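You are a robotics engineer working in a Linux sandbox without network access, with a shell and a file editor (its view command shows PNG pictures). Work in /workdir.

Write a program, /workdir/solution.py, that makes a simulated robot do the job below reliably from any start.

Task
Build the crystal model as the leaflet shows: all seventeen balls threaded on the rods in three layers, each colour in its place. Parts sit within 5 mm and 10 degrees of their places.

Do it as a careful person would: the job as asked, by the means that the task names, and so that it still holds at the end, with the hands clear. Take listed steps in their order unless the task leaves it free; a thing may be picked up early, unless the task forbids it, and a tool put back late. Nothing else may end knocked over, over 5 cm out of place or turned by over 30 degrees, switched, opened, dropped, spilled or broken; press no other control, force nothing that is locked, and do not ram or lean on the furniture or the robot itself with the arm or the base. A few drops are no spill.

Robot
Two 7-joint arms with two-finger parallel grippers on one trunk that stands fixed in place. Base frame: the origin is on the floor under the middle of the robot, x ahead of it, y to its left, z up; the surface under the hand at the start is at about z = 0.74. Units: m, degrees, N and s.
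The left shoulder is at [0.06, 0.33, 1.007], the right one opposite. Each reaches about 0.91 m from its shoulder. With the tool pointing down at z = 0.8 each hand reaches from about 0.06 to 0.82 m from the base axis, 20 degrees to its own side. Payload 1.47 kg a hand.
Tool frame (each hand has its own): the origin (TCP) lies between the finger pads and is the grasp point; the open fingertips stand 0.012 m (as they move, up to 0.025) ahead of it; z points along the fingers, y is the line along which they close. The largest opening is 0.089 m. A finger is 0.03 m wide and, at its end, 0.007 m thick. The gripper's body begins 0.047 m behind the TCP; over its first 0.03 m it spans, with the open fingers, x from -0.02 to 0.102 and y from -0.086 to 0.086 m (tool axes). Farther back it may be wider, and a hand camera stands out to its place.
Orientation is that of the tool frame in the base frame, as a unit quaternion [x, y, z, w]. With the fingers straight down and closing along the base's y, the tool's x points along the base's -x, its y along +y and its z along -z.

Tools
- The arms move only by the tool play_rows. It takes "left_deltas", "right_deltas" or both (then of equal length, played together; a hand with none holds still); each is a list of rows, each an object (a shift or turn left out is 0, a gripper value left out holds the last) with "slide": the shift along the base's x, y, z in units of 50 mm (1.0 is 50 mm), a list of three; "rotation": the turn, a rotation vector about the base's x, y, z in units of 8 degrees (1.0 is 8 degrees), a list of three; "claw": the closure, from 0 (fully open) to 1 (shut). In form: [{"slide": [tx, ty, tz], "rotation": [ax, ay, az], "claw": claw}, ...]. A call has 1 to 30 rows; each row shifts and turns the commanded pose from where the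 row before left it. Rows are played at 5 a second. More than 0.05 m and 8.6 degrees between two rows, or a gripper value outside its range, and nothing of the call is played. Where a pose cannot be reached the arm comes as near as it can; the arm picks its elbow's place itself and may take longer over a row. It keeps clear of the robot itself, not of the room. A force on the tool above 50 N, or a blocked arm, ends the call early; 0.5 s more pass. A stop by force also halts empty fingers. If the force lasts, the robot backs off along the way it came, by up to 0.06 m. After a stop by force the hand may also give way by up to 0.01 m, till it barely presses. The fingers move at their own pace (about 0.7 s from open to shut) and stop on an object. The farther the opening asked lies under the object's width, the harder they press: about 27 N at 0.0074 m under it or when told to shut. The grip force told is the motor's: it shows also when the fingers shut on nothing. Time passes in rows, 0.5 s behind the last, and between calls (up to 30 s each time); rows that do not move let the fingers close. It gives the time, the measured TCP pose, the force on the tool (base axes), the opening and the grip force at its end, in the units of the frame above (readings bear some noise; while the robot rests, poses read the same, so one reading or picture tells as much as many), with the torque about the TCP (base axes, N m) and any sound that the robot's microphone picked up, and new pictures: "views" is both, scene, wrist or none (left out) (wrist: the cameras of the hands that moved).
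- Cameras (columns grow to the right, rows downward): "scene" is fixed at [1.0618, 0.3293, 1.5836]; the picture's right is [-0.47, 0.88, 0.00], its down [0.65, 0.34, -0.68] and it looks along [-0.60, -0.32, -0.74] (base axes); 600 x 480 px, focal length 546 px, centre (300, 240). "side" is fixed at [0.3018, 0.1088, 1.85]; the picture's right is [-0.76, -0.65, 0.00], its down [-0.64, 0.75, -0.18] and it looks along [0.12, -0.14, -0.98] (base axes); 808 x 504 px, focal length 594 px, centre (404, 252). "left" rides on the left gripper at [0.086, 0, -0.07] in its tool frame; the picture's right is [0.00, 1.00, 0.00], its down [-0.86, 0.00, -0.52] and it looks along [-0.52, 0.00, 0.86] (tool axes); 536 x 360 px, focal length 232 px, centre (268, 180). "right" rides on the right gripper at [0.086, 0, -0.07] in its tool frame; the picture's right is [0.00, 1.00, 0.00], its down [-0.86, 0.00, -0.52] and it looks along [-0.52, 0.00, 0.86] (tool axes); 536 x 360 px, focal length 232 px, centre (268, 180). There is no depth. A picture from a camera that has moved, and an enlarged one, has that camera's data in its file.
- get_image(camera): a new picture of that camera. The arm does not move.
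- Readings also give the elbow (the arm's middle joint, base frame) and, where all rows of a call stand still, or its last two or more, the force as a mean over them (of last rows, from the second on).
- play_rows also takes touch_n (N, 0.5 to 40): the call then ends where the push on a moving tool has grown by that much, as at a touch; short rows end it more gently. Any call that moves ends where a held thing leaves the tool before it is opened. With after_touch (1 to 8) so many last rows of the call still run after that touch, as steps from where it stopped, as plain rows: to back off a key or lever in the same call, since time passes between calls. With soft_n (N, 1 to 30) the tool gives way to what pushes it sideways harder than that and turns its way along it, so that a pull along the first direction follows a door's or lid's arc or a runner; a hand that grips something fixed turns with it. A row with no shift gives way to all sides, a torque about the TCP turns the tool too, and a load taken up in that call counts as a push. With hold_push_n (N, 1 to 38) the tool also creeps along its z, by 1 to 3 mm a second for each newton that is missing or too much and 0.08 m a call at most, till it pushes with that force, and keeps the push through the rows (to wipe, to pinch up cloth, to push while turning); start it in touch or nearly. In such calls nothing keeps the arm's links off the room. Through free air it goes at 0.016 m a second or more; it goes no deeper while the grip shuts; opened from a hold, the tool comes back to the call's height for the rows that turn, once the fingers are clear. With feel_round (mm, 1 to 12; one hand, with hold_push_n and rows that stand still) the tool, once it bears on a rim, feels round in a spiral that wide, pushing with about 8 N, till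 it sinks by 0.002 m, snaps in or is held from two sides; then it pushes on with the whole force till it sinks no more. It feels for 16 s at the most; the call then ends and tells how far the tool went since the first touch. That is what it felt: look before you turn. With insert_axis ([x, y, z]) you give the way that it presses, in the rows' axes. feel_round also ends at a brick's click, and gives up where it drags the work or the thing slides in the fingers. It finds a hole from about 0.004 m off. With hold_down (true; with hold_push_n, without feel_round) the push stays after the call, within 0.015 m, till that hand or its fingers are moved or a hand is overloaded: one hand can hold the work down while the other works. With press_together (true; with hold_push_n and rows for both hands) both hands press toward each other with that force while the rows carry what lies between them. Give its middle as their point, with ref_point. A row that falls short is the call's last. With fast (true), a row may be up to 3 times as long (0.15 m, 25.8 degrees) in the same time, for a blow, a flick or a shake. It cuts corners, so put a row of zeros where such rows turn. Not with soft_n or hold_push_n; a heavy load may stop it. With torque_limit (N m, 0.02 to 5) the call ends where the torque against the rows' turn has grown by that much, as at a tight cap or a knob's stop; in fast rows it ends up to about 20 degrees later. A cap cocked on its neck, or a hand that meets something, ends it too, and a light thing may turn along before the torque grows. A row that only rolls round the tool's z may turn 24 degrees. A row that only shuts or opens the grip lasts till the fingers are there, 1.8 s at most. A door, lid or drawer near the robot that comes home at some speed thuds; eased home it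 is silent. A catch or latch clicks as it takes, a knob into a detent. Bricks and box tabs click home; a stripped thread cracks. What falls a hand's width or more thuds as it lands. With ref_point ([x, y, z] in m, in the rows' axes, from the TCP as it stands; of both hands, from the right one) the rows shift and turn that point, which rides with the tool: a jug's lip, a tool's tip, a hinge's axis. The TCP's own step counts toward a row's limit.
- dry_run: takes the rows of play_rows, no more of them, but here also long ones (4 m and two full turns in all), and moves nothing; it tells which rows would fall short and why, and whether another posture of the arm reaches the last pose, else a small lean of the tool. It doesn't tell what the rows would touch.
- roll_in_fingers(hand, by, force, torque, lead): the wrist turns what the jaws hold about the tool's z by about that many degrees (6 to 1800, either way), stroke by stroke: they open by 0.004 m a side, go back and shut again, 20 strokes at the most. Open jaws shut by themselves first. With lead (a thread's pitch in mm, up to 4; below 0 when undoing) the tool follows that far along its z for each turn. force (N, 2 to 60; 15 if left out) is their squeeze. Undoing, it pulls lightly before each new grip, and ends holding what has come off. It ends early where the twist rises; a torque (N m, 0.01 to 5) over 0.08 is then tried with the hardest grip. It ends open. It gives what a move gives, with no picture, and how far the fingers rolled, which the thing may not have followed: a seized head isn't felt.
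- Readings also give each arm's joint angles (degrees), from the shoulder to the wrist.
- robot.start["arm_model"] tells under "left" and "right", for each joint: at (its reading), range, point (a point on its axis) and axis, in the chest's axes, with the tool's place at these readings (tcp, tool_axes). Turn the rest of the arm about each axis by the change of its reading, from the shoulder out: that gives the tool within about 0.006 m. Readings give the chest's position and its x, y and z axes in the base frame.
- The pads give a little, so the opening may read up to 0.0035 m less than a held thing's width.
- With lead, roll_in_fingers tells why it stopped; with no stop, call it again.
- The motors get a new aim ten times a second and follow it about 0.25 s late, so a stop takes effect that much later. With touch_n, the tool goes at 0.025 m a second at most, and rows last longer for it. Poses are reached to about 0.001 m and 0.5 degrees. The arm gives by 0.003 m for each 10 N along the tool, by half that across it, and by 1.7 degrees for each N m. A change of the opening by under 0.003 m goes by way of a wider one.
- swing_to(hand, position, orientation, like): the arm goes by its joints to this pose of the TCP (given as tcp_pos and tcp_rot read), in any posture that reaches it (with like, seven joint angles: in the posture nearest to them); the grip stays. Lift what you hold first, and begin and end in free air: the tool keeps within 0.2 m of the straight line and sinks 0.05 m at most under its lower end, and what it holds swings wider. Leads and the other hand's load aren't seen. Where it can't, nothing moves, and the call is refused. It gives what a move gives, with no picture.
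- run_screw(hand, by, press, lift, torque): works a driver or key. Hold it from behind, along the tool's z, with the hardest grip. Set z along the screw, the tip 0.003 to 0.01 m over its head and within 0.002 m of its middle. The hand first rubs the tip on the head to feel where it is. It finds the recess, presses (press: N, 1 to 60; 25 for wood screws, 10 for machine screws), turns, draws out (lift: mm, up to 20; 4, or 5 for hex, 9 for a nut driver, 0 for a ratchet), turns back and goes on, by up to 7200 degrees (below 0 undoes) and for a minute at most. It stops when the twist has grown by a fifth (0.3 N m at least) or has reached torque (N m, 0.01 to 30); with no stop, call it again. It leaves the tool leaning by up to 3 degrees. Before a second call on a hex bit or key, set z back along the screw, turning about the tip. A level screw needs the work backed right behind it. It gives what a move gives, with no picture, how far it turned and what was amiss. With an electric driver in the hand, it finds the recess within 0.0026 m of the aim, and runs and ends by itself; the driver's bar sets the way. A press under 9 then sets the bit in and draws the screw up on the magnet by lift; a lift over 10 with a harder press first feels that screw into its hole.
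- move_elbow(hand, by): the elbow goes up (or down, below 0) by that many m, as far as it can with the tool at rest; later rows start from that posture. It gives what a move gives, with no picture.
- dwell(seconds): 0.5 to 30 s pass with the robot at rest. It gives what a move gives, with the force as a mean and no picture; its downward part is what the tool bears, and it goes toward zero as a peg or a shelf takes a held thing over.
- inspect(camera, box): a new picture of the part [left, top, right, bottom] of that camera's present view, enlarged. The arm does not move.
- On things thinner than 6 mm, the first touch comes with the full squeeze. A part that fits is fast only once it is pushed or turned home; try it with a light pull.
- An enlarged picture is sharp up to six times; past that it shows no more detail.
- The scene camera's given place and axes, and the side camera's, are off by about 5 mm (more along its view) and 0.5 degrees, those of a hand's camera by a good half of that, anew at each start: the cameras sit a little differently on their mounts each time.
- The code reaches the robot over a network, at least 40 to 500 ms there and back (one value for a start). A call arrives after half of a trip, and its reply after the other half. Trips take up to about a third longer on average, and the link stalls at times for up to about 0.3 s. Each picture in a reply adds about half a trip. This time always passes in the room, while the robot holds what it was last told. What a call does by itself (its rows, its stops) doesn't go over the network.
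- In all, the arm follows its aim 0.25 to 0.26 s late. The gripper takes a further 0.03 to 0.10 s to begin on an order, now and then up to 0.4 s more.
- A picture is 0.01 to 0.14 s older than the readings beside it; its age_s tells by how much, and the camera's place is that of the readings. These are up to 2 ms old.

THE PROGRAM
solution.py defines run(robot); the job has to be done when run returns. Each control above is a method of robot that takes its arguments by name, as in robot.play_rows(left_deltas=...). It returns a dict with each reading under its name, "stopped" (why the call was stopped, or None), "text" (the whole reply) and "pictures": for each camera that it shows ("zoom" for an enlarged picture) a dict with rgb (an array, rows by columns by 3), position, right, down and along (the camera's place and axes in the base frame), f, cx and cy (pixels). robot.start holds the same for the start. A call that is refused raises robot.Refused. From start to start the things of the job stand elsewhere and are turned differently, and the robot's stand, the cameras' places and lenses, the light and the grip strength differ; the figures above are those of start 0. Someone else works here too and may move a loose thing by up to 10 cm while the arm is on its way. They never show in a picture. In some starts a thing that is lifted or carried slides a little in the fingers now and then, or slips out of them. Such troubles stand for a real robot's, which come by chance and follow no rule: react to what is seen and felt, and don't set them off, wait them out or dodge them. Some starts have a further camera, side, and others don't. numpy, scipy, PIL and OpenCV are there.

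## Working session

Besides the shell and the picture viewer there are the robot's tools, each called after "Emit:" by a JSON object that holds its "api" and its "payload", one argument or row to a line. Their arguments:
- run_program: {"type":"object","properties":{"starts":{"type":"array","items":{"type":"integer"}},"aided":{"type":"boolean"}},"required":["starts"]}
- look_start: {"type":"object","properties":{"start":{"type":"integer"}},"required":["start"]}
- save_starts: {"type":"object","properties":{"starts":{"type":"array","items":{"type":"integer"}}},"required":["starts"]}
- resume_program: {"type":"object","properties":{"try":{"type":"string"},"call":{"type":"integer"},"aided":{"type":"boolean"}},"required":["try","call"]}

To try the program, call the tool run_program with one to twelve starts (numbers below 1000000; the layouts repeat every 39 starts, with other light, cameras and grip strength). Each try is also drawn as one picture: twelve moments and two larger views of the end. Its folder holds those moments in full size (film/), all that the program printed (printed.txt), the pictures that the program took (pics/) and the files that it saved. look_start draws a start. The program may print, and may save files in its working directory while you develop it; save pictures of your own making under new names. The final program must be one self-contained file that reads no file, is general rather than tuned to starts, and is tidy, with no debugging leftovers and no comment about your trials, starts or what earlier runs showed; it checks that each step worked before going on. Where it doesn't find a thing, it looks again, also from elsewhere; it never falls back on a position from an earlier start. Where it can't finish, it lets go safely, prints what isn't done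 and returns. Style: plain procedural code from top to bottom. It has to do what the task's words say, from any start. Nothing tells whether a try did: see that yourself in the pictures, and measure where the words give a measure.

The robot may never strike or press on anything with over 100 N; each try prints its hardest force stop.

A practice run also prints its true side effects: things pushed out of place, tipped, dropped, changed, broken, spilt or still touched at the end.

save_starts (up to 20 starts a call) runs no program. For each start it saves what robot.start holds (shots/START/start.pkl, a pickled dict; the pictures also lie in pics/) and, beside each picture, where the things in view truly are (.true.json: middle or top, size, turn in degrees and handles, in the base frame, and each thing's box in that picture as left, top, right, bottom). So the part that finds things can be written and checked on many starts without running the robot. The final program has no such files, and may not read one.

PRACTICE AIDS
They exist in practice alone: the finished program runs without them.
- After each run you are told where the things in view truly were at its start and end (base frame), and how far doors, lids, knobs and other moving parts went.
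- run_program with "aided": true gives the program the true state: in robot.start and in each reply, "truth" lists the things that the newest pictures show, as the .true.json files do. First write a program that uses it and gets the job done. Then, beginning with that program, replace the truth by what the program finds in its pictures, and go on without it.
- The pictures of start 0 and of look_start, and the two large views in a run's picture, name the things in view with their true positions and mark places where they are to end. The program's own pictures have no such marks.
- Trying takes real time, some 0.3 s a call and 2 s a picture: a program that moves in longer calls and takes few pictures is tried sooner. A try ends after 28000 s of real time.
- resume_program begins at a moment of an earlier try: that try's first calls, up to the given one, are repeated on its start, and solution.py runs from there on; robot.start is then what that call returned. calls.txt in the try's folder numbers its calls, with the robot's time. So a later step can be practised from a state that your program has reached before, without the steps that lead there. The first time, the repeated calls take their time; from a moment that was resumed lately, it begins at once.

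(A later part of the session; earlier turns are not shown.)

View /workdir/tmp/m.png

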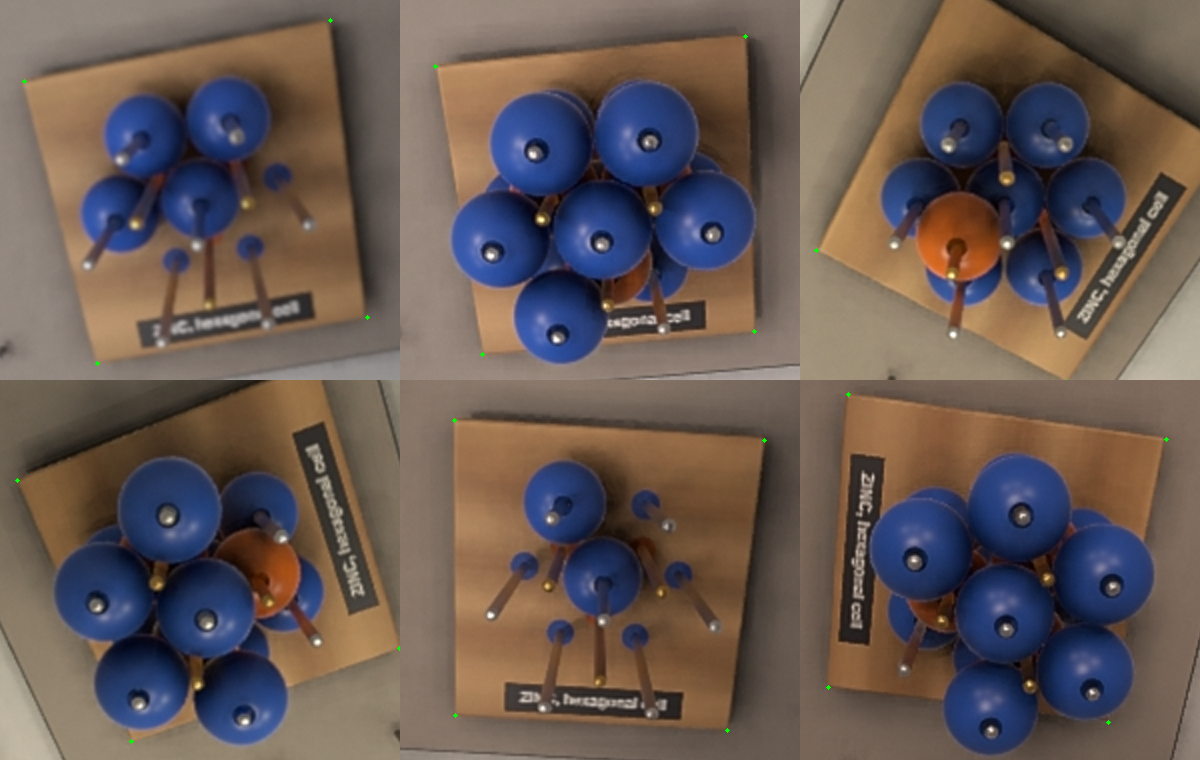

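```bash
cd /workdir; ls -la . dev bak | head -100; wc -l dev/p*.py; cat dev/build.sh
```

```text
.:
total 112
drwxr-xr-x  9 agent agent  4096 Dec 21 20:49 .
drwxr-xr-x 22 root  root   4096 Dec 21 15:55 ..
drwxr-xr-x  2 agent agent  4096 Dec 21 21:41 bak
drwxr-xr-x  2 agent agent  4096 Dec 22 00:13 dev
drwxr-xr-x  2 agent agent  4096 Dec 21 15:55 pics
drwxr-xr-x 92 agent agent  4096 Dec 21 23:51 runs
drwxr-xr-x 42 agent agent  4096 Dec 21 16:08 shots
-rw-r--r--  1 agent agent 77441 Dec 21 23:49 solution.py
drwxr-xr-x  3 agent agent  4096 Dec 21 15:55 start0
drwxr-xr-x  2 agent agent  4096 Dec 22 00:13 tmp

bak:
total 220
drwxr-xr-x 2 agent agent  4096 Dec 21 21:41 .
drwxr-xr-x 9 agent agent  4096 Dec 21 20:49 ..
-rw-r--r-- 1 agent agent  4288 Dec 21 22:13 p0_head.py
-rw-r--r-- 1 agent agent 10370 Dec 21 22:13 p1_vision.py
-rw-r--r-- 1 agent agent  5822 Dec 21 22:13 p2_kit.py
-rw-r--r-- 1 agent agent 18522 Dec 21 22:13 p3_arm.py
-rw-r--r-- 1 agent agent 12115 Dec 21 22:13 p4_look.py
-rw-r--r-- 1 agent agent 15956 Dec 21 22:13 p5_task.py
-rw-r--r-- 1 agent agent 68761 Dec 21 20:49 solution_014.py
-rw-r--r-- 1 agent agent 67073 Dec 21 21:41 solution_015_final.py

dev:
total 192
drwxr-xr-x 2 agent agent  4096 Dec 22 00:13 .
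drwxr-xr-x 9 agent agent  4096 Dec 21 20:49 ..
-rw-r--r-- 1 agent agent   948 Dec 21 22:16 allviews.py
-rw-r--r-- 1 agent agent  2175 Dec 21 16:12 base.py
-rw-r--r-- 1 agent agent   632 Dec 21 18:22 boreset.py
-rwxr-xr-x 1 agent agent   238 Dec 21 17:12 build.sh
-rw-r--r-- 1 agent agent   953 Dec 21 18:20 calib.py
-rw-r--r-- 1 agent agent   416 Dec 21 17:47 ed.py
-rw-r--r-- 1 agent agent  7668 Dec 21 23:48 fake.py
-rwxr-xr-x 1 agent agent   251 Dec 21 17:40 fakes.sh
-rw-r--r-- 1 agent agent   551 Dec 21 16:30 hdr.py
-rw-r--r-- 1 agent agent   448 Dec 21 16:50 kin.py
-rw-r--r-- 1 agent agent  1335 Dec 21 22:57 letgo.py
-rw-r--r-- 1 agent agent   239 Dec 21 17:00 lib.py
-rw-r--r-- 1 agent agent   794 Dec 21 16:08 mont.py
-rw-r--r-- 1 agent agent   622 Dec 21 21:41 noside.py
-rw-r--r-- 1 agent agent   462 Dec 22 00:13 outset.py
-rw-r--r-- 1 agent agent  4388 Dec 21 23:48 p0_head.py
-rw-r--r-- 1 agent agent 10563 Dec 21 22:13 p1_vision.py
-rw-r--r-- 1 agent agent  6619 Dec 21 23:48 p2_kit.py
-rw-r--r-- 1 agent agent 18858 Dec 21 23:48 p3_arm.py
-rw-r--r-- 1 agent agent 12939 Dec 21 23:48 p4_look.py
-rw-r--r-- 1 agent agent 16678 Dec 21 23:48 p5_task.py
-rw-r--r-- 1 agent agent  1637 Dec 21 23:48 push.py
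-rw-r--r-- 1 agent agent  1664 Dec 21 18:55 rel.py
-rw-r--r-- 1 agent agent  2257 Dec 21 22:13 seatset.py
-rw-r--r-- 1 agent agent  2416 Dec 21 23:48 stress.py
-rw-r--r-- 1 agent agent   802 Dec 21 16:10 top.py
-rw-r--r-- 1 agent agent  5137 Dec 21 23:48 trace.py
-rw-r--r-- 1 agent agent   527 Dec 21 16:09 truth.py
-rw-r--r-- 1 agent agent   863 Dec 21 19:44 whiteset.py
   97 dev/p0_head.py
  215 dev/p1_vision.py
  126 dev/p2_kit.py
  386 dev/p3_arm.py
  255 dev/p4_look.py
  331 dev/p5_task.py
   34 dev/push.py
 1444 total
#!/bin/bash
cd /workdir
if [ "$1" = final ]; then cat dev/p[0-9]_*.py > solution.py; else cat dev/p[0-9]_*.py dev/trace.py > solution.py; fi
python3 -c "import ast,sys; ast.parse(open('/workdir/solution.py').read())" && wc -l solution.py
```

```bash
cd /workdir; cat dev/p0_head.py dev/p1_*.py
```

```text
"""Builds the crystal model: threads seventeen balls on the ten rods, layer by layer, as the leaflet shows.

The hands' cameras first find the rods and the leaflet. Then, for each step, a hand looks at a ball closely, takes
it, measures how its bore lies in the fingers, feels it onto the rod, lets it slide down and checks that it sits.
The wooden base with the rods stands loose on its tray, so it has a frame of its own beside that of the whole kit.

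Lengths are in m and angles in radians. A hand's pose is six numbers: the place of its TCP, how far it leans
about the base's x and y, and its yaw, which is not wrapped, so that the wrist never turns through its stop.
"""
from dataclasses import dataclass
from types import SimpleNamespace

import cv2
import numpy as np
from scipy.ndimage import median_filter
from scipy.optimize import least_squares
from scipy.spatial.transform import Rotation

HANDS = {"left": 1, "right": -1}
UP = np.array([0.0, 0.0, 1.0])
DOWN = Rotation.from_quat([0, 1, 0, 0])

# A ball: its radius, that of its faceted outline, half its length along the bore, and the bore's rims (radius, level).
RADIUS = 0.02
OUTLINE = 0.01983
HALF_BORE = 0.0195
OUTER_RIM, INNER_RIM = (0.0046, 0.01946), (0.003, 0.0179)

# The kit, measured from the foot of its middle rod; x points away from the label.
PITCH = 0.041
BLUE_RODS = [(0.0, 0.0, 0.0)] + [(PITCH * np.cos(a), PITCH * np.sin(a), 0.0)
                                 for a in np.radians([30, -30, 90, -90, 150, -150])]
ORANGE_RODS = [(PITCH * np.cos(a) / 3 ** 0.5, PITCH * np.sin(a) / 3 ** 0.5, 0.0) for a in np.radians([60, -60, 180])]
ROD_LENGTH = 0.1083
ROD_RADIUS = 0.0025
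DOT_RADIUS = 0.007
LABEL = [(-0.075, y, 0.0) for y in (-0.04, -0.02, 0.0, 0.02, 0.04)]
PEGS = [(x, side * y, -0.004) for x in (-0.075, 0.0, 0.075) for y in (0.136, 0.205, 0.2745) for side in (1, -1)]
TABLE_LEVEL, TRAY_LEVEL = -0.0234, -0.0154
TRAY_HALF = np.array([0.119, 0.329])
BASE_MIDDLE, BASE_HALF = np.array([-0.0079, 0, 0]), np.array([0.0791, 0.0774])
# Its tray and handles as blocks: x and y of the middle, half length, half width, level of the top.
BLOCKS = [(0, 0, *TRAY_HALF, TRAY_LEVEL), (0, 0.325, 0.051, 0.007, 0.001), (0, -0.325, 0.051, 0.007, 0.001)]
# The bench around it.
BENCH_SIDE = 0.59
BENCH = ((-0.46, 0.35), (-BENCH_SIDE, BENCH_SIDE))
TABLE_HEIGHT = 0.74

# The leaflet's steps: the rod, the colour, and how high the ball's middle comes to rest.
STEPS = ([(rod, "blue", 0.0195) for rod in BLUE_RODS] + [(rod, "orange", 0.0517) for rod in ORANGE_RODS]
         + [(rod, "blue", 0.084) for rod in BLUE_RODS[:-1]] + [(BLUE_RODS[-1], "white", 0.084)])
# The leaflet itself: how far it leans back, its size, and its blue patches (along its foot, up the sheet, radius).
LEAFLET_LEAN = np.radians(28)
LEAFLET_SIZE = (0.425, 0.31)
LEAFLET_PATCHES = np.array([(-0.137, 0.072, 0.036), (-0.001, 0.09, 0.038), (-0.001, 0.219, 0.017),
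                            (0.13, 0.089, 0.013), (0.08, 0.125, 0.012), (-0.052, 0.263, 0.012)])

# The hand: its openings, where its fingertips end, and how far past a ball's middle they may reach.
WIDE, AROUND_BALL, LET_GO, HOLDING, SQUEEZE = 0.0887, 0.054, 0.05, 0.035, 0.028
FINGERTIP = 0.0235
GRIP_DEPTHS = (0.014, 0.011, 0.008)
GRIP_PITCHES = np.radians([-36, -24, -12, 0, 12, 24, 33, 45, 53, 61])

# The arm: its links, and the room that its elbow needs.
UPPER_ARM, FOREARM, FOREARM_KINK = 0.298, 0.351, np.radians(12.7)
WRIST_BEHIND, WRIST_ASIDE = 0.247, 0.076
ELBOW_ROOM = 0.14

# How often a step is tried, and how often its ball may miss the seat.
ATTEMPTS, MISSES = 16, 3

# The motions: heights over a ball and over a rod's tip, how far a rod is to be in the bore, and speeds.
HOVER, OVER_ROD = 0.05, 0.012
LEAST_INSERTION, FULL_INSERTION = 0.0055, 0.012
FREE_SPEED, CARRY_SPEED, TURN_SPEED = 0.22, 0.13, np.radians(38)
ROW_TIME = 0.2


@dataclass(eq=False)
class Ball:
    """A loose ball as far as it is known.

    Doubt is how far off its middle may be, sure how plainly it showed. Its bore is taken as upright till it has been
    looked at closely, and is None if no mouth showed then; blind holds the directions from which none did.
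    """
    middle: np.ndarray
    colour: str
    doubt: float = np.inf
    sure: float = 0.0
    bore: tuple = (0, 0, 1)
    blind: tuple = ()


class Stuck(Exception):
    """The job can't be carried on; the message says why."""


# ---------------------------------------------------------------- pictures

def unit(v):
    v = np.asarray(v, float)
    return v / np.linalg.norm(v, axis=-1, keepdims=True)


def across(axis):
    """Two unit vectors square to each other and to the axis (or to each of many axes)."""
    first = unit(np.cross(axis, [0.61, 0.79, 0.02]))
    return first, np.cross(axis, first)


def grid(*ranges):
    """All combinations of the given values, one to a row."""
    return np.stack(np.meshgrid(*ranges, indexing="ij"), -1).reshape(-1, len(ranges))


def steps(reach, step):
    """Values a step apart, from minus to plus the reach."""
    return np.arange(-reach, reach + 1e-9, step)


def circle(count):
    angle = np.arange(count) * 2 * np.pi / count
    return np.stack([np.cos(angle), np.sin(angle)], 1)


def camera(picture):
    """A picture, slightly smoothed, with its camera's data."""
    return {"rgb": cv2.GaussianBlur(picture["rgb"].astype(np.float32), (0, 0), 0.8),
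            "eye": np.array(picture["position"]),
            "axes": np.stack([picture["right"], picture["down"], picture["along"]], 1),
            "f": picture["f"],
            "centre": np.array([picture["cx"], picture["cy"]]) - 0.5}


def remounted(cam, mount):
    """The camera, corrected by its mount's shift and turn (in its own axes)."""
    return {**cam, "eye": cam["eye"] + cam["axes"] @ mount[:3], "axes": cam["axes"] @ cv2.Rodrigues(mount[3:])[0]}


def project(cam, points):
    local = (points - cam["eye"]) @ cam["axes"]
    return cam["centre"] + cam["f"] * local[..., :2] / np.maximum(local[..., 2:], 1e-3)


def in_picture(cam, points, border=0):
    pixel = project(cam, points)
    return ((pixel >= border) & (pixel < np.array(cam["rgb"].shape[1::-1]) - border)).all(-1)


def sample(image, pixels):
    """The image's values at a grid of pixels (rows by columns by 2)."""
    return cv2.remap(image, pixels.astype(np.float32), None, cv2.INTER_LINEAR, borderMode=cv2.BORDER_REPLICATE)


def tints(rgb):
    """How blue, how orange and how wood-brown each colour is, from 0 to 1."""
    red, green, blue = np.moveaxis(rgb + 4.0, -1, 0)
    warm = np.log(red / blue)
    redness = np.log(red / green)
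    is_blue = np.clip((-warm - 0.25) / 0.3, 0, 1) * np.clip((np.log(blue / green) - 0.1) / 0.15, 0, 1)
    is_orange = np.clip((warm - 0.7) / 0.3, 0, 1) * np.clip((redness - 0.45) / 0.15, 0, 1)
    is_wood = np.clip((warm - 0.45) / 0.2, 0, 1) * (1 - is_orange)
    return {"blue": is_blue, "orange": is_orange, "wood": is_wood}


def fit_ring(edges, radii, slack, stretch):
    """Fits a circle to edge strengths given along spokes (spokes by radii; radius 1 is the expected one).

    Its middle may lie slack off, its radius stretch. Gives the shift, the radius and the share of spokes that agree.
    """
    spokes = circle(len(edges))
    step = radii[1] - radii[0]
    strong = np.sqrt(np.maximum(edges, 0) / (np.percentile(edges.max(1), 60) + 1e-9)).clip(0, 1)
    candidates = grid(steps(slack, 2 * step), steps(slack, 2 * step), 1 + steps(stretch, step))

    def curve(ring):
        along = ring[..., :2] @ spokes.T
        aside = (ring[..., :2] ** 2).sum(-1, keepdims=True) - along ** 2
        return along + np.sqrt(np.maximum(ring[..., 2:] ** 2 - aside, 0))

    rows = np.arange(len(edges))
    index = np.rint((curve(candidates) - radii[0]) / step).astype(int).clip(0, len(radii) - 1)
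    ring = candidates[np.argmax(strong[rows, index].sum(1))]
    design = np.column_stack([spokes, np.ones(len(edges))])
    for reach in (3.5, 2.5):
        near = np.abs(radii - curve(ring)[:, None]) < reach * step
        peak = np.where(near, edges, -np.inf).argmax(1).clip(1, len(radii) - 2)
        before, top, after = edges[rows, peak - 1], edges[rows, peak], edges[rows, peak + 1]
        good = (top > before) & (top >= after) & (strong[rows, peak] > 0.35)
        if good.mean() < 0.25:
            return ring[:2], ring[2], 0.0
        found = radii[peak] + step * 0.5 * (after - before) / np.maximum(2 * top - before - after, 1e-9)
        for _ in range(4):
            miss = np.where(good, found - curve(ring), 0)
            weighted = design.T * good / (1 + (miss / (0.6 * step)) ** 2)
            ring = ring + np.linalg.solve(weighted @ design + 0.05 * np.eye(3), weighted @ miss)
    return ring[:2], ring[2], np.mean(good & (np.abs(curve(ring) - found) < 1.2 * step))


def fit_ball(cam, guess, slack=0.25, stretch=0.1):
    """The middle of the ball near the guess, from its outline, and the share of the outline that was seen."""
    middle = np.array(guess, float)
    for leeway, growth in ((slack, stretch), (0.04, 0.04)):
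        distance = np.linalg.norm(middle - cam["eye"])
        ray = (middle - cam["eye"]) / distance
        spread = np.tan(np.arcsin(OUTLINE / distance))
        sides = np.array(across(ray)) * spread
        step = np.clip(0.45 / (spread * cam["f"]), 0.008 if leeway < 0.1 else 0.015, 0.04)
        count = int((1.5 * leeway + growth) / step) + 5
        radii = 1 + step * np.arange(-count, count + 1)
        colours = sample(cam["rgb"], project(cam, cam["eye"] + ray + (circle(72) @ sides)[:, None] * radii[:, None]))
        slopes = np.gradient(colours, axis=1)
        shading = median_filter(slopes, (1, 2 * round(6 / (step * spread * cam["f"])) + 1, 1), mode="nearest")
        edges = np.linalg.norm(slopes - shading, axis=2) / np.sqrt(colours.mean(2) + 20)
        shift, size, share = fit_ring(edges, radii, leeway, growth)
        middle = cam["eye"] + unit(ray + shift @ sides) * OUTLINE / np.sin(np.arctan(spread * size))
    return middle, share


def ball_colour(cam, middle):
    """The colour of the ball at this place, or None if it has none of the three."""
    sides = np.array(across(unit(middle - cam["eye"]))) * RADIUS
    points = middle + (circle(16) @ sides)[:, None] * np.array([[0.3], [0.55], [0.8]])
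    colours = sample(cam["rgb"], project(cam, points))
    tint = {name: value.mean() for name, value in tints(colours).items()}
    for name in ("blue", "orange"):
        if tint[name] > 0.5:
            return name
    pale = sum(tint.values()) < 0.45 and np.percentile(colours.mean(2), 30) > 0.5 * np.median(cam["rgb"][::8, ::8])
    return "white" if pale else None


def edge_field(cam, blur, floor):
    """A picture's sharp edges as vectors of doubled angle, so that an edge counts whichever side is the brighter.

    Their length nears 1 where an edge stands out from the picture's grain by far more than the floor.
    """
    image = 20 * np.sqrt(cam["rgb"] + 8)
    image -= cv2.GaussianBlur(image, (0, 0), 2.5)
    right, down = (cv2.Sobel(image, cv2.CV_32F, *order, scale=0.125) for order in ((1, 0), (0, 1)))
    field = np.dstack([(right ** 2 - down ** 2).sum(2), 2 * (right * down).sum(2), (right ** 2 + down ** 2).sum(2)])
    field = cv2.GaussianBlur(field, (0, 0), blur)
    return field[..., :2] / (field[..., 2:] + floor * (np.median(field[..., 2]) + 0.01))


def agreement(cam, field, rings):
    """How well a picture's edges run along rings of points (rings by points by 3), at each point: up to 1."""
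    pixels = project(cam, rings).astype(np.float32)
    tangents = (np.roll(pixels, 1, 1) - np.roll(pixels, -1, 1)).view(np.complex64)[..., 0] ** 2
    return -(sample(field, pixels).view(np.complex64)[..., 0] * tangents.conj()).real / (np.abs(tangents) + 1e-9)


def find_bore(cam, middle, shaded=(0, 0, 0)):
    """The direction from a ball's middle to the mouth of its bore in a close-up; None if no mouth shows.

    The two sides of the ball that lie along the shaded direction are left out.
    """
    best = facing = unit(cam["eye"] - middle)
    horizon = RADIUS / np.linalg.norm(cam["eye"] - middle)
    rough, fine = (1.3, 0.03, 1.2, 2, 0.42), (0.1, 0.006, 0.5, 30, -1)
    for reach, step, blur, floor, needed in (rough, fine):
        field = edge_field(cam, blur, floor)
        offsets = grid(steps(reach, step), steps(reach, step))
        angle = np.linalg.norm(offsets, axis=1, keepdims=True)
        axes = np.cos(angle) * best + np.sinc(angle / np.pi) * offsets @ np.array(across(best))
        axes = axes[(axes @ facing > horizon + 0.2) & (np.abs(axes @ shaded) < 0.7)]
        spokes = circle(24) @ np.stack(across(axes), 1)
        outer, inner = (agreement(cam, field, middle + level * axes[:, None] + radius * spokes)
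                        for radius, level in (OUTER_RIM, INNER_RIM))
        inner_shown = (axes[:, None] - spokes) @ facing > horizon
        scores = (outer + inner * inner_shown).sum(1) / (1 + inner_shown).sum(1)
        if scores.max() < needed:
            return None
        best = axes[np.argmax(scores)]
    return best


def at_height(cam, point, height):
    """Where the line of sight through a point reaches this height."""
    return cam["eye"] + (point - cam["eye"]) * (height - cam["eye"][2]) / (point - cam["eye"])[..., 2:]


def outlines(cam, middles, count):
    """So many points on the outline of a ball at each of these places."""
    return middles[:, None] + OUTLINE * circle(count) @ np.stack(across(unit(middles - cam["eye"])), 1)


def trace_outline(cam, field, place):
    """The ball's middle near this place whose outline a picture's edges follow best, and how surely (up to 1)."""
    nearby = place + grid(steps(0.003, 0.001), steps(0.003, 0.001), steps(0.002, 0.002))
    arcs = agreement(cam, field, outlines(cam, nearby, 72)).reshape(len(nearby), 12, 6).mean(2)
    best = np.argmax(arcs.sum(1))
    # The faintest arcs count the most: a chance pattern seldom closes the ring.
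    return nearby[best], np.average(np.sort(arcs[best]), weights=np.repeat([3, 1], 6))


def spot_balls(cam, places, allowed):
    """What looks like a ball at the allowed ones of a grid of places: the middle, colour and sureness of each."""
    shown = allowed & in_picture(cam, places, 6)
    if not shown.any():
        return []
    field = edge_field(cam, 0.8, 3)
    roundness = np.zeros(shown.shape, np.float32)
    roundness[shown] = np.concatenate([agreement(cam, field, outlines(cam, some, 24)).mean(1)
                                       for some in np.array_split(places[shown], shown.sum() // 2000 + 1)])
    balls = []
    for place in places[(roundness > 0.35) & (roundness == cv2.dilate(roundness, np.ones((15, 15))))]:
        middle, sure = trace_outline(cam, field, place)
        colour = ball_colour(cam, middle) if sure > 0.25 else None
        if colour and (colour != "white" or sure > 0.37):
            balls.append((middle, colour, sure))
    return balls
```

```bash
cd /workdir; cat dev/p2_*.py
```

```text
# ---------------------------------------------------------------- the kit and the leaflet

def from_frame(frame, points):
    """Points of an upright frame (x, y, z, yaw; or of many such frames) in the robot's base frame."""
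    x, y, z = np.moveaxis(np.asarray(points, float), -1, 0)
    x0, y0, z0, yaw = np.moveaxis(frame, -1, 0)[..., None] if frame.ndim > 1 else frame
    cos, sin = np.cos(yaw), np.sin(yaw)
    return np.stack([x0 + cos * x - sin * y, y0 + sin * x + cos * y, z0 + z], -1)


def to_frame(frame, points):
    cos, sin = np.cos(frame[3]), np.sin(frame[3])
    return (points - frame[:3]) @ np.array([[cos, -sin, 0], [sin, cos, 0], [0, 0, 1]])


def warmth(rgb):
    """How much redder than blue each colour is."""
    return np.log((rgb[..., 0] + 4) / (rgb[..., 2] + 4))


def best_frame(layers, frames, points, weights):
    """The frame in which weighted points best match the layers (a camera and an image each), and its score."""
    scores = []
    for some in np.array_split(frames, len(frames) // 4000 + 1):
        placed = from_frame(some, points).astype(np.float32)
        values = sum(sample(image, project(cam, placed)) * in_picture(cam, placed) for cam, image in layers)
        scores.append(values @ weights)
    scores = np.concatenate(scores)
    return frames[np.argmax(scores)], scores.max()


def patch_pattern(patches, spokes):
    """Points inside and around round patches (x, y, radius), with weights for which a plain match scores 1."""
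    rings = [(x + reach * cos, y + reach * sin, sign * radius ** 0.5) for x, y, radius in patches
             for reach, sign in ((0.7 * radius, 1), (1.2 * radius + 0.003, -1)) for cos, sin in circle(spokes)]
    rings = np.array(rings)
    return rings[:, :2], 2 * rings[:, 2] / np.abs(rings[:, 2]).sum()


def spot_base(cams):
    """About where the wooden base stands: the square of its size that is most warmly coloured against its border."""
    rows, columns = np.arange(0.2, 1.05, 0.005), steps(0.65, 0.005)
    points = grid(rows, columns, [TABLE_HEIGHT - TABLE_LEVEL]).reshape(len(rows), len(columns), 3)
    total = 0
    for cam in cams:
        colours = sample(cam["rgb"], project(cam, points))
        warm = (warmth(colours) - np.median(warmth(cam["rgb"]))).clip(0, 0.4) * in_picture(cam, points)
        total = total + cv2.blur(warm, (31, 31)) - cv2.blur(warm, (45, 45))
    return points[np.unravel_index(np.argmax(total), total.shape)]


def match_base(cam, guess, reach, yaws):
    """The kit's frame near a guess, from its blue dots and black label, and how well it matches (up to about 1)."""
    dots, weights = patch_pattern([(x, y, DOT_RADIUS) for x, y, _ in BLUE_RODS], 4)
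    dots = np.column_stack([dots, np.zeros(len(dots))])
    layers, frame = [(cam, -warmth(cam["rgb"]))], np.array(guess)
    rough, fine = (steps(reach, 0.003), steps(min(yaws, np.pi / 6), 0.07)), (steps(0.003, 0.001), steps(0.06, 0.02))
    for shifts, turns in (rough, fine):
        frame, score = best_frame(layers, frame + grid(shifts, shifts, [0], turns), dots, weights)
    if yaws > np.pi / 6:
        # The dots look the same at each sixth of a turn; the label tells which one it is.
        frames = frame + grid([0], [0], [0], np.arange(-2, 4) * np.pi / 3)
        frame, _ = best_frame(layers, frames, LABEL, np.ones(len(LABEL)))
    return frame, score


def match_outline(cam, frame):
    """The wooden base's frame near a guess, from its outline as seen from above, and how well it matches (up to 1)."""
    warm = warmth(cam["rgb"])
    layers = [(cam, (warm - np.median(warm)).clip(0, 0.5) / 0.5)]
    square = circle(96) / np.abs(circle(96)).max(1, keepdims=True)
    weights = np.repeat([1, -1], len(square)) / len(square)
    for reach, turn, step, gap in ((0.108, 0.6, 0.006, 0.006), (0.008, 0.08, 0.001, 0.002), (0.001, 0.01, 2e-4, 0.001)):
        rims = np.vstack([square * (BASE_HALF - gap), square * (BASE_HALF + gap)])
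        frames = frame + grid(steps(reach, step), steps(reach, step), [0], steps(turn, 10 * step))
        frame, score = best_frame(layers, frames, BASE_MIDDLE + rims @ np.eye(2, 3), weights)
    return frame, score


def fit_dots(cam, frame):
    """For each blue dot whose outline shows plainly: the rod, and the pixel of its middle."""
    radii = 1 + steps(0.7, 0.03)
    found = []
    for rod in BLUE_RODS:
        middle = from_frame(frame, rod)
        spokes = np.column_stack([circle(48), np.zeros(48)]) * DOT_RADIUS
        warm = warmth(sample(cam["rgb"], project(cam, middle + spokes[:, None] * radii[:, None])))
        shift, _, share = fit_ring(np.gradient(warm, axis=1), radii, 0.3, 0.12)
        if share > 0.5:
            found.append((rod, project(cam, middle + DOT_RADIUS * np.append(shift, 0))))
    return found


def fit_mounts(sightings, frame):
    """What explains the sightings of the dots best: the kit's frame, each hand's errors, and the typical miss.

    A sighting is a hand, its picture's uncorrected camera, and the dots found in it. A hand's errors are those of its
    camera's mount (six numbers) and its bias: how far off the arm takes the kit to be (three).
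    """
    usual_errors = np.tile(np.repeat([0.003, 0.005, 0.0005], 3), 2)

    def misses(values):
        errors = dict(zip(HANDS, values[4:].reshape(2, 9)))
        found = [[(values[2] + TABLE_LEVEL - TABLE_HEIGHT) / 0.005], values[4:] / usual_errors]
        for hand, cam, dots in sightings:
            rods, pixels = map(np.array, zip(*dots))
            places = from_frame(values[:4], rods) + errors[hand][6:]
            found.append((project(remounted(cam, errors[hand][:6]), places) - pixels).ravel() / cam["f"] / 0.0012)
        return np.concatenate(found)

    fit = least_squares(misses, np.append(frame, np.zeros(18)), loss="soft_l1", x_scale=0.001)
    return fit.x[:4], dict(zip(HANDS, fit.x[4:].reshape(2, 9))), np.median(np.abs(fit.fun))


def match_leaflet(cams, kit):
    """The frame at the middle of the leaflet's foot, somewhere behind the kit, and how well its pictures match."""
    points, weights = patch_pattern(LEAFLET_PATCHES, 6)
    points = points[:, 1:] * [np.sin(LEAFLET_LEAN), 0, np.cos(LEAFLET_LEAN)] + points[:, :1] * [0, 1, 0]
    layers = [(cam, tints(cam["rgb"])["blue"]) for cam in cams]
    frame = np.append(from_frame(kit, [0.22, 0, TABLE_LEVEL]), kit[3])
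    for along, aside, turn, step in ((0.1, 0.12, 0.12, 0.01), (0.012, 0.012, 0.06, 0.002)):
        frames = frame + grid(steps(along, step), steps(aside, step), [0], steps(turn, 6 * step))
        frame, score = best_frame(layers, frames, points, weights)
    return frame, score
```

```bash
cd /workdir; cat dev/p3_*.py
```

```text
# ---------------------------------------------------------------- the arms and the room around them

def describe_arm(start, hand):
    """An arm's joints in the base frame, its camera in the tool frame, and the errors that are yet to be measured.

    These are the camera's mount, the arm's bias at the rods, and the trim for where a held ball seems to lie.
    """
    model, chest = start["arm_model"][hand], np.array(start["chest axes"])
    tool = Rotation.from_quat(start[hand + "_tcp_rot"]).as_matrix()
    cam = camera(start["pictures"][hand])
    return SimpleNamespace(
        side=HANDS[hand], at=np.radians(model["at"]), range=np.radians(model["range"]),
        axes=unit(model["axis"] @ chest), points=model["point"] @ chest + start["chest position"],
        tcp=model["tcp"] @ chest + start["chest position"], tool=(model["tool_axes"] @ chest).T,
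        cam={**cam, "eye": (cam["eye"] - start[hand + "_tcp_pos"]) @ tool, "axes": tool.T @ cam["axes"]},
        mount=np.zeros(6), bias=np.zeros(3), trim=np.zeros(3), parked=False)


def rotation(poses):
    """The tool's orientation in a pose, or in each of many."""
    return Rotation.from_rotvec(poses[..., 3:] * [1, 1, 0]) * Rotation.from_rotvec(poses[..., 3:] * UP) * DOWN


def turns_between(poses):
    """The turn from each pose to the next, as a rotation vector."""
    return (rotation(poses[1:]) * rotation(poses[:-1]).inv()).as_rotvec()


def shifted(poses, shift):
    return poses + np.append(shift, np.zeros(3))


def poses_holding(attitudes, offsets, place):
    """The poses with these leans and yaws (the last three columns) in which a point of the tool is at this place."""
    poses = np.column_stack([np.zeros((len(attitudes), 3)), attitudes[:, -3:]])
    poses[:, :3] = place - rotation(poses).apply(offsets)
    return poses


def easy_yaw(arm, place):
    """The yaw at which the last joint is in the middle of its range: the camera faces away from the shoulder."""
    x, y = place[:2] - arm.points[0, :2]
    return np.arctan2(y, x) + np.pi


def pitched(yaws, pitches):
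    """The leans and yaws of a tool that is pitched about its closing line, its camera raised."""
    return np.column_stack([-pitches * np.sin(yaws), pitches * np.cos(yaws), yaws])


def yaws_at(arm, place):
    """The yaws that a hand can take at a place."""
    return easy_yaw(arm, place) + np.radians(steps(150, 10))


def joints_of(job, hand):
    return np.radians(job.reading[hand + "_joint angles"])


def pose_of(job, hand):
    """A hand's pose at the last reading; the last joint's angle tells which turn of the yaw it is."""
    arm, place = job.arms[hand], np.array(job.reading[hand + "_tcp_pos"])
    turn = Rotation.from_quat(job.reading[hand + "_tcp_rot"]) * DOWN.inv()
    yaw = 2 * np.arctan2(*turn.as_quat()[2:])
    lean = (turn * Rotation.from_rotvec(-yaw * UP)).as_rotvec()
    near = easy_yaw(arm, place) - arm.axes[6] @ arm.tool[:, 2] * joints_of(job, hand)[6]
    return np.array([*place, *lean[:2], near + (yaw - near + np.pi) % (2 * np.pi) - np.pi])


def stretch_and_bend(arm, poses):
    """For each pose, with the elbow up: how far the wrist is from the shoulder, and the sine of its downward bend."""
    fingers = rotation(poses).apply(UP)
    offset = poses[:, :3] - WRIST_BEHIND * fingers - arm.points[0]
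    wrist = offset - WRIST_ASIDE * unit(offset - (offset * fingers).sum(1, keepdims=True) * fingers)
    stretch = np.linalg.norm(wrist, axis=1)
    cosine = (stretch ** 2 + FOREARM ** 2 - UPPER_ARM ** 2) / (2 * FOREARM * stretch)
    slope = np.arcsin(wrist[:, 2] / stretch) - np.arccos(cosine.clip(-1, 1)) - FOREARM_KINK
    outward = (fingers[:, :2] * unit(wrist[:, :2])).sum(1)
    return stretch, outward * np.sin(slope) - fingers[:, 2] * np.cos(slope)


def links(arm, joints):
    """The places and axes of the joints at these angles, then the place and axes of the tool."""
    points, axes, turn, shift = [], [], np.eye(3), np.zeros(3)
    for point, axis, angle in zip(arm.points, arm.axes, joints - arm.at):
        points.append(turn @ point + shift)
        axes.append(turn @ axis)
        step = cv2.Rodrigues(axis * angle)[0]
        shift, turn = shift + turn @ (point - step @ point), turn @ step
    return np.array(points), np.array(axes), turn @ arm.tcp + shift, turn @ arm.tool


def follow(arm, joints, poses):
    """Foresees an arm that takes the least joint motion: at each pose its angles, its joints' places and its miss."""
    for pose, turn in zip(poses, rotation(poses).as_matrix()):
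        for _ in range(3):
            points, axes, tcp, tool = links(arm, joints)
            miss = np.append(pose[:3] - tcp, cv2.Rodrigues(turn @ tool.T)[0])
            if np.linalg.norm(miss) < 0.003:
                break
            jacobian = np.vstack([np.cross(axes, tcp - points).T, axes.T])
            joints = joints + jacobian.T @ np.linalg.solve(jacobian @ jacobian.T + 1e-5 * np.eye(6), miss)
        yield joints, points, np.linalg.norm(miss)


def slack(job, arm, joints, points):
    """How far a posture is from its bounds: the joints' stops, a straight arm or wrist, the bench's side, the trunk."""
    shoulder, elbow, wrist = points[[0, 3, 4]]
    edge = max(arm.side * job.kit[1] + BENCH_SIDE, abs(shoulder[1]) + ELBOW_ROOM + 0.005)
    return np.concatenate([
        joints - arm.range[:, 0] - 0.07, arm.range[:, 1] - joints - 0.07,
        [20 * (0.643 - np.linalg.norm(wrist - shoulder)), joints[5] - 0.12],
        5 * np.array([edge - ELBOW_ROOM - arm.side * elbow[1], edge - 0.08 - arm.side * wrist[1],
                      arm.side * elbow[1] - 0.1, elbow[2] - shoulder[2] + 0.02])])


def end_posture(job, arm, joints, poses, bounds):
    """The angles with which an arm ends after following the poses; None if it can't, smoothly and within bounds."""
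    for posture, points, miss in follow(arm, joints, poses):
        if miss > 0.01 or np.abs(posture - joints).max() > 0.5 or (slack(job, arm, posture, points) < bounds).any():
            return None
        joints = posture
    return joints


def elbow_swing(job, hand, poses):
    """The postures by which the elbow should first swing so that the arm follows the poses and doesn't wind itself up.

    None if it can't follow them in any posture.
    """
    arm, joints = job.arms[hand], joints_of(job, hand)
    bounds = np.minimum(0, slack(job, arm, joints, links(arm, joints)[0]) - 0.02)
    swings = {way: [joints] for way in (-1, 0, 1)}
    best, least = None, np.inf
    for way in (0, *(1, -1) * 7):
        swing = swings[way]
        if way:
            posture, points, _ = list(follow(arm, swing[-1] + 0.4 * way * np.eye(7)[2], poses[[0, 0]]))[-1]
            if (slack(job, arm, posture, points) < bounds).any():
                continue
            swing.append(posture)
        if 0.08 * len(swing) >= least:
            break
        end = end_posture(job, arm, swing[-1], poses, bounds)
        cost = np.inf if end is None else 0.08 * len(swing) + np.maximum(np.abs(end[[2, 4]]) - [1.1, 1.4], 0).sum()
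        if cost < least:
            best, least = swing[1:], cost
    return best


def hand_spheres(*widths):
    """The hand at these openings, as spheres in the tool frame (x, y, z, radius)."""
    pad = [(x, 0.0035, FINGERTIP - 0.003, 0.0037) for x in steps(0.013, 0.0065)]
    pad += [(x, 0.0035, z, 0.0037) for x in (-0.0125, 0.0125) for z in (0.013, 0.005, -0.004, -0.012)]
    finger = pad + [(0, 0.007, z, 0.008) for z in (0.009, 0, -0.01)]
    finger += [(0, 0.012, -0.026, 0.017), (0, 0.033, -0.048, 0.02)]
    fingers = [(x, side * (width / 2 + y), z, r) for x, y, z, r in finger for side in (1, -1) for width in widths]
    body = [(0, 0.025, -0.075, 0.036), (0, -0.025, -0.075, 0.036), (0, 0, -0.12, 0.052), (0, 0, -0.18, 0.05),
            (0, 0, -0.25, 0.07), (-0.04, 0, -0.1, 0.027), (0.091, 0, -0.082, 0.029), (0.06, 0, -0.108, 0.02)]
    return np.array(fingers + body)


def leaflet_gap(job, points, hollow=False):
    """How far points are from the leaflet. Unless it is taken as hollow, all behind the sheet counts as solid."""
    x, y, z = np.moveaxis(to_frame(job.leaflet, points), -1, 0)
    before = z * np.sin(LEAFLET_LEAN) - x * np.cos(LEAFLET_LEAN)
    if hollow:
        before = np.abs(before + 0.002) - 0.002
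    above, beside = z - LEAFLET_SIZE[1] * np.cos(LEAFLET_LEAN), np.abs(y) - LEAFLET_SIZE[0] / 2
    return np.hypot(np.maximum(np.maximum(before, above), 0), np.maximum(beside, 0))


def way_out(job, place):
    """The shift from a ball's place to where the hand hovers: up, and out from under the leaflet's edge."""
    x, y, _ = to_frame(job.leaflet, place)
    aside = np.sign(y) * max(LEAFLET_SIZE[0] / 2 + 0.045 - abs(y), 0) if x > 0.015 else 0
    return from_frame(job.leaflet * [0, 0, 0, 1], [0, aside, HOVER])


def seat_of(job, step):
    """Where the middle of a step's ball is to end."""
    rod, _, level = step
    return from_frame(job.base, rod) + level * UP


def solids(job, balls):
    """The kit, the model and these balls as rounded blocks in the kit's frame.

    Each has the x and y of its middle, half its length and width, its top's level, and the radius of its rounding.
    """
    base, *rods = to_frame(job.kit, from_frame(job.base, [BASE_MIDDLE, *BLUE_RODS, *ORANGE_RODS]))
    half = BASE_HALF * (1 + abs(np.sin(job.base[3] - job.kit[3]))) + 0.002
    middles = [seat_of(job, step) for step in job.built] + [ball.middle for ball in balls]
    found = [(*block, 0) for block in (*BLOCKS, (*base[:2], *half, 0))]
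    found += [(x, y, 0, 0, z, ROD_RADIUS) for x, y, z in PEGS]
    found += [(x, y, 0, 0, ROD_LENGTH - 0.001, ROD_RADIUS) for x, y, _ in rods]
    found += [(x, y, 0, 0, z, RADIUS) for x, y, z in to_frame(job.kit, np.reshape(middles, (-1, 3)))]
    return np.array(found, np.float32)


def clearance(job, poses, spheres, balls, hollow=False):
    """How far the spheres stay from the bench and its sides, the kit, leaflet, model and these balls, at each pose.

    Everything counts as reaching down to the floor, so the way straight up from a clear pose is clear too.
    """
    points = poses[:, None, :3] + spheres[:, :3] @ rotation(poses).as_matrix().transpose(0, 2, 1)
    x, y, z = np.ascontiguousarray(np.moveaxis(to_frame(job.kit, points), -1, 0), np.float32)
    gaps = np.minimum(z - TABLE_LEVEL, BENCH_SIDE + 0.02 - np.abs(y))
    gaps = np.minimum(gaps, leaflet_gap(job, points, hollow), dtype=np.float32)
    low, high = np.array([x.min(), y.min(), z.min()]) - 0.08, np.array([x.max(), y.max()]) + 0.08
    for x0, y0, length, width, top, radius in solids(job, balls):
        if low[0] - length < x0 < high[0] + length and low[1] - width < y0 < high[1] + width and top > low[2]:
            outside = np.abs(x - x0) - length, np.abs(y - y0) - width, z - top
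            gaps = np.minimum(gaps, np.sqrt(sum(np.maximum(part, 0) ** 2 for part in outside)) - radius)
    return (gaps - spheres[:, 3]).min(1)


def parking_place(job, hand):
    """Where a hand waits: before its shoulder, and beyond the tray's end."""
    arm = job.arms[hand]
    aside = max(abs(arm.points[0, 1]), arm.side * job.kit[1] + TRAY_HALF[1] + 0.05)
    return np.array([arm.points[0, 0] + 0.33, arm.side * aside, TABLE_HEIGHT + 0.2])


def strain(job, hand, poses):
    """What it costs the arm to get from where it is to each pose; endless if out of reach or near the other hand.

    Once a step has taken several attempts, each further one favours another yaw, and the hands take turns.
    """
    arm, now = job.arms[hand], pose_of(job, hand)
    other, = (name for name in HANDS if name != hand)
    stretch, bend = stretch_and_bend(arm, poses)
    apart = np.linalg.norm(poses[:, :2] - parking_place(job, other)[:2], axis=1)
    cost = (10 * np.maximum(stretch - 0.6, 0) + 3 * np.maximum(0.4 - bend, 0) + 0.5 * arm.parked
            + 0.3 * np.linalg.norm(poses[:, :3] - now[:3], axis=1) + 0.1 * np.abs(poses[:, 5] - now[5])
            + 0.01 * (poses[:, 5] - easy_yaw(arm, poses[:, :3].mean(0))) ** 4)
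    if job.attempt > 4:
        cost += 0.4 * (1 + np.cos(poses[:, 5] - 2.4 * job.attempt)) + (arm.side == (-1) ** (job.attempt // 3))
    return np.where((stretch > 0.2) & (stretch < 0.638) & (bend > 0.17) & (apart > 0.28), cost, np.inf)


def paced(poses, speed):
    """Poses along a path, one to a row, so that the tool starts and stops softly and keeps to its speeds."""
    moves = np.diff(poses, axis=0)
    turns = np.linalg.norm([moves[:, 3:], turns_between(poses)], axis=2).max(0)
    times = np.maximum(np.linalg.norm(moves[:, :3], axis=1) / speed, turns / TURN_SPEED)
    times = np.append(0, np.cumsum(times + 1e-9))
    shares = np.ones(int(times[-1] / ROW_TIME) + 2)
    shares[[0, -1]] = 0.5
    moments = np.append(0, np.cumsum(shares)) / shares.sum() * times[-1]
    return np.column_stack([np.interp(moments, times, values) for values in poses.T])


def route(job, start, goal, spheres, righting):
    """A path between two poses in free air, straight as seen from above; None if it passes the bench's side.

    It is raised over what lies between. With a righting above 1, the tool is more upright on the way than at its ends.
    """
    length, turn = np.linalg.norm(goal[:2] - start[:2]), np.linalg.norm(goal[3:] - start[3:])
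    count = int(max(length / 0.015, righting * turn / 0.1)) + 2
    poses, share = np.linspace(start, goal, count), np.linspace(0, 1, count)[:, None]
    poses[:, 3:5] = (1 - share) ** righting * start[3:5] + share ** righting * goal[3:5]
    sideways = clearance(job, shifted(poses, UP), spheres, [])
    if sideways.min() < min(sideways[0], 0) - 0.005:
        return None
    margin = min(0.022, clearance(job, poses[[0, -1]], spheres, job.balls).min() + 0.004 * (count - 2))
    margin = np.minimum(margin, sideways) - 0.001
    for _ in range(14):
        lack = margin - clearance(job, poses, spheres, job.balls)
        if lack.max() <= 0:
            break
        poses[:, 2] += np.where(lack > 0, np.maximum(lack, 0.008), 0)
    index = np.arange(count)
    poses[:, 2] = (poses[:, 2] - 0.012 * np.maximum(np.abs(index[:, None] - index) - 1, 0)).max(1)
    return np.vstack([start, poses, goal])


# ---------------------------------------------------------------- moving

def opening(job, hand):
    return job.reading[hand + "_gripper_width"]


def play(job, hand, poses, width=None, rest=0, **options):
    """Leads the tool from the first pose through the others, then lets it rest some rows. False if it was stopped."""
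    rows = [{"slide": (slide / 0.05).tolist(), "rotation": (np.degrees(turn) / 8).tolist()}
            for slide, turn in zip(np.diff(poses[:, :3], axis=0), turns_between(poses))] + [{}] * rest
    if width is not None:
        rows[0] = {**rows[0], "claw": 1 - width / WIDE}
    for first in range(0, len(rows), 30):
        job.reading = job.robot.play_rows(**{hand + "_deltas": rows[first:first + 30]}, **options)
        if job.reading["stopped"]:
            return False
    return True


def set_fingers(job, hand, width):
    job.reading = job.robot.play_rows(**{hand + "_deltas": [{"claw": 1 - width / WIDE}]})


def glide(job, hand, goal, speed=CARRY_SPEED, **options):
    """Takes the tool straight to a pose. False if it was stopped."""
    return play(job, hand, paced(np.array([pose_of(job, hand), goal]), speed), **options)


def rise(job, hand, height, **options):
    return glide(job, hand, shifted(pose_of(job, hand), height * UP), **options)


def settle(job, hand, goal, tolerance):
    """Takes up the arm's play, till the TCP stands sideways within the tolerance of the goal."""
    for _ in range(4):
        now = pose_of(job, hand)
        if np.linalg.norm(goal[:2] - now[:2]) < tolerance:
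            break
        play(job, hand, np.array([now, goal]))


def plan_move(job, hand, poses, costs, width=None, load=None, onward=(0, 0, 0)):
    """The move to the cheapest pose that the arm can get to, and shift onward from; None if there is none.

    The fingers take the width on the way; load is the middle of the ball that they hold, in the tool frame.
    """
    start = pose_of(job, hand)
    spheres = hand_spheres(opening(job, hand), width or opening(job, hand))
    if load is not None:
        spheres = np.vstack([spheres, [*load, RADIUS]])
    costs = np.array(costs)
    for _ in range(16):
        best = np.argmin(costs)
        if np.isinf(costs[best]):
            break
        for righting in (1, 4):
            path = route(job, start, poses[best], spheres, righting)
            if path is None:
                continue
            path = paced(path, FREE_SPEED if load is None else CARRY_SPEED)
            swing = elbow_swing(job, hand, np.vstack([path, shifted(poses[best], onward)]))
            if swing is not None:
                return SimpleNamespace(index=best, swing=swing, path=path, width=width)
        costs[np.linalg.norm((poses - poses[best]) * [5, 5, 5, 2, 2, 1], axis=1) < 0.3] = np.inf
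    return None


def make_move(job, hand, move):
    """Carries a planned move out. False if the hand didn't arrive."""
    job.arms[hand].parked = False
    for posture in move.swing:
        try:
            job.reading = job.robot.swing_to(
                hand=hand, position=move.path[0, :3].tolist(), orientation=rotation(move.path[0]).as_quat().tolist(),
                like=np.degrees(posture).tolist())
        except job.robot.Refused:
            return False
    path = np.vstack([pose_of(job, hand), move.path[1:]])
    unhindered = play(job, hand, path, move.width, rest=1)
    return unhindered and np.linalg.norm(pose_of(job, hand)[:3] - path[-1, :3]) < 0.015


def go_to_best(job, hand, poses, costs, **options):
    """Takes the hand to the cheapest pose that it can get to, and gives that pose's index; None if it didn't arrive."""
    move = plan_move(job, hand, poses, costs, **options)
    return move.index if move and make_move(job, hand, move) else None


def park(job, hand):
    """Takes a hand back to its own side, out of the way. False if it doesn't get there."""
    arm, place = job.arms[hand], parking_place(job, hand)
    yaws = easy_yaw(arm, place) + np.radians(steps(120, 30))
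    for shift in ((0, 0, 0), (0.03, 0, 0.06), (-0.04, 0, -0.04)) * 2:
        if arm.parked:
            break
        poses = poses_holding(pitched(yaws, 0 * yaws), np.zeros(3), place + shift)
        arm.parked = go_to_best(job, hand, poses, strain(job, hand, poses)) is not None
        if not arm.parked:
            now = pose_of(job, hand)
            glide(job, hand, shifted(now, 0.03 * unit(unit(place - now[:3]) + 0.8 * UP)), 0.025, touch_n=5)
    return arm.parked


def make_room_for(job, hand):
    """Parks the other hand."""
    if not all(park(job, other) for other in HANDS if other != hand):
        raise Stuck("one arm could not make room for the other")
```

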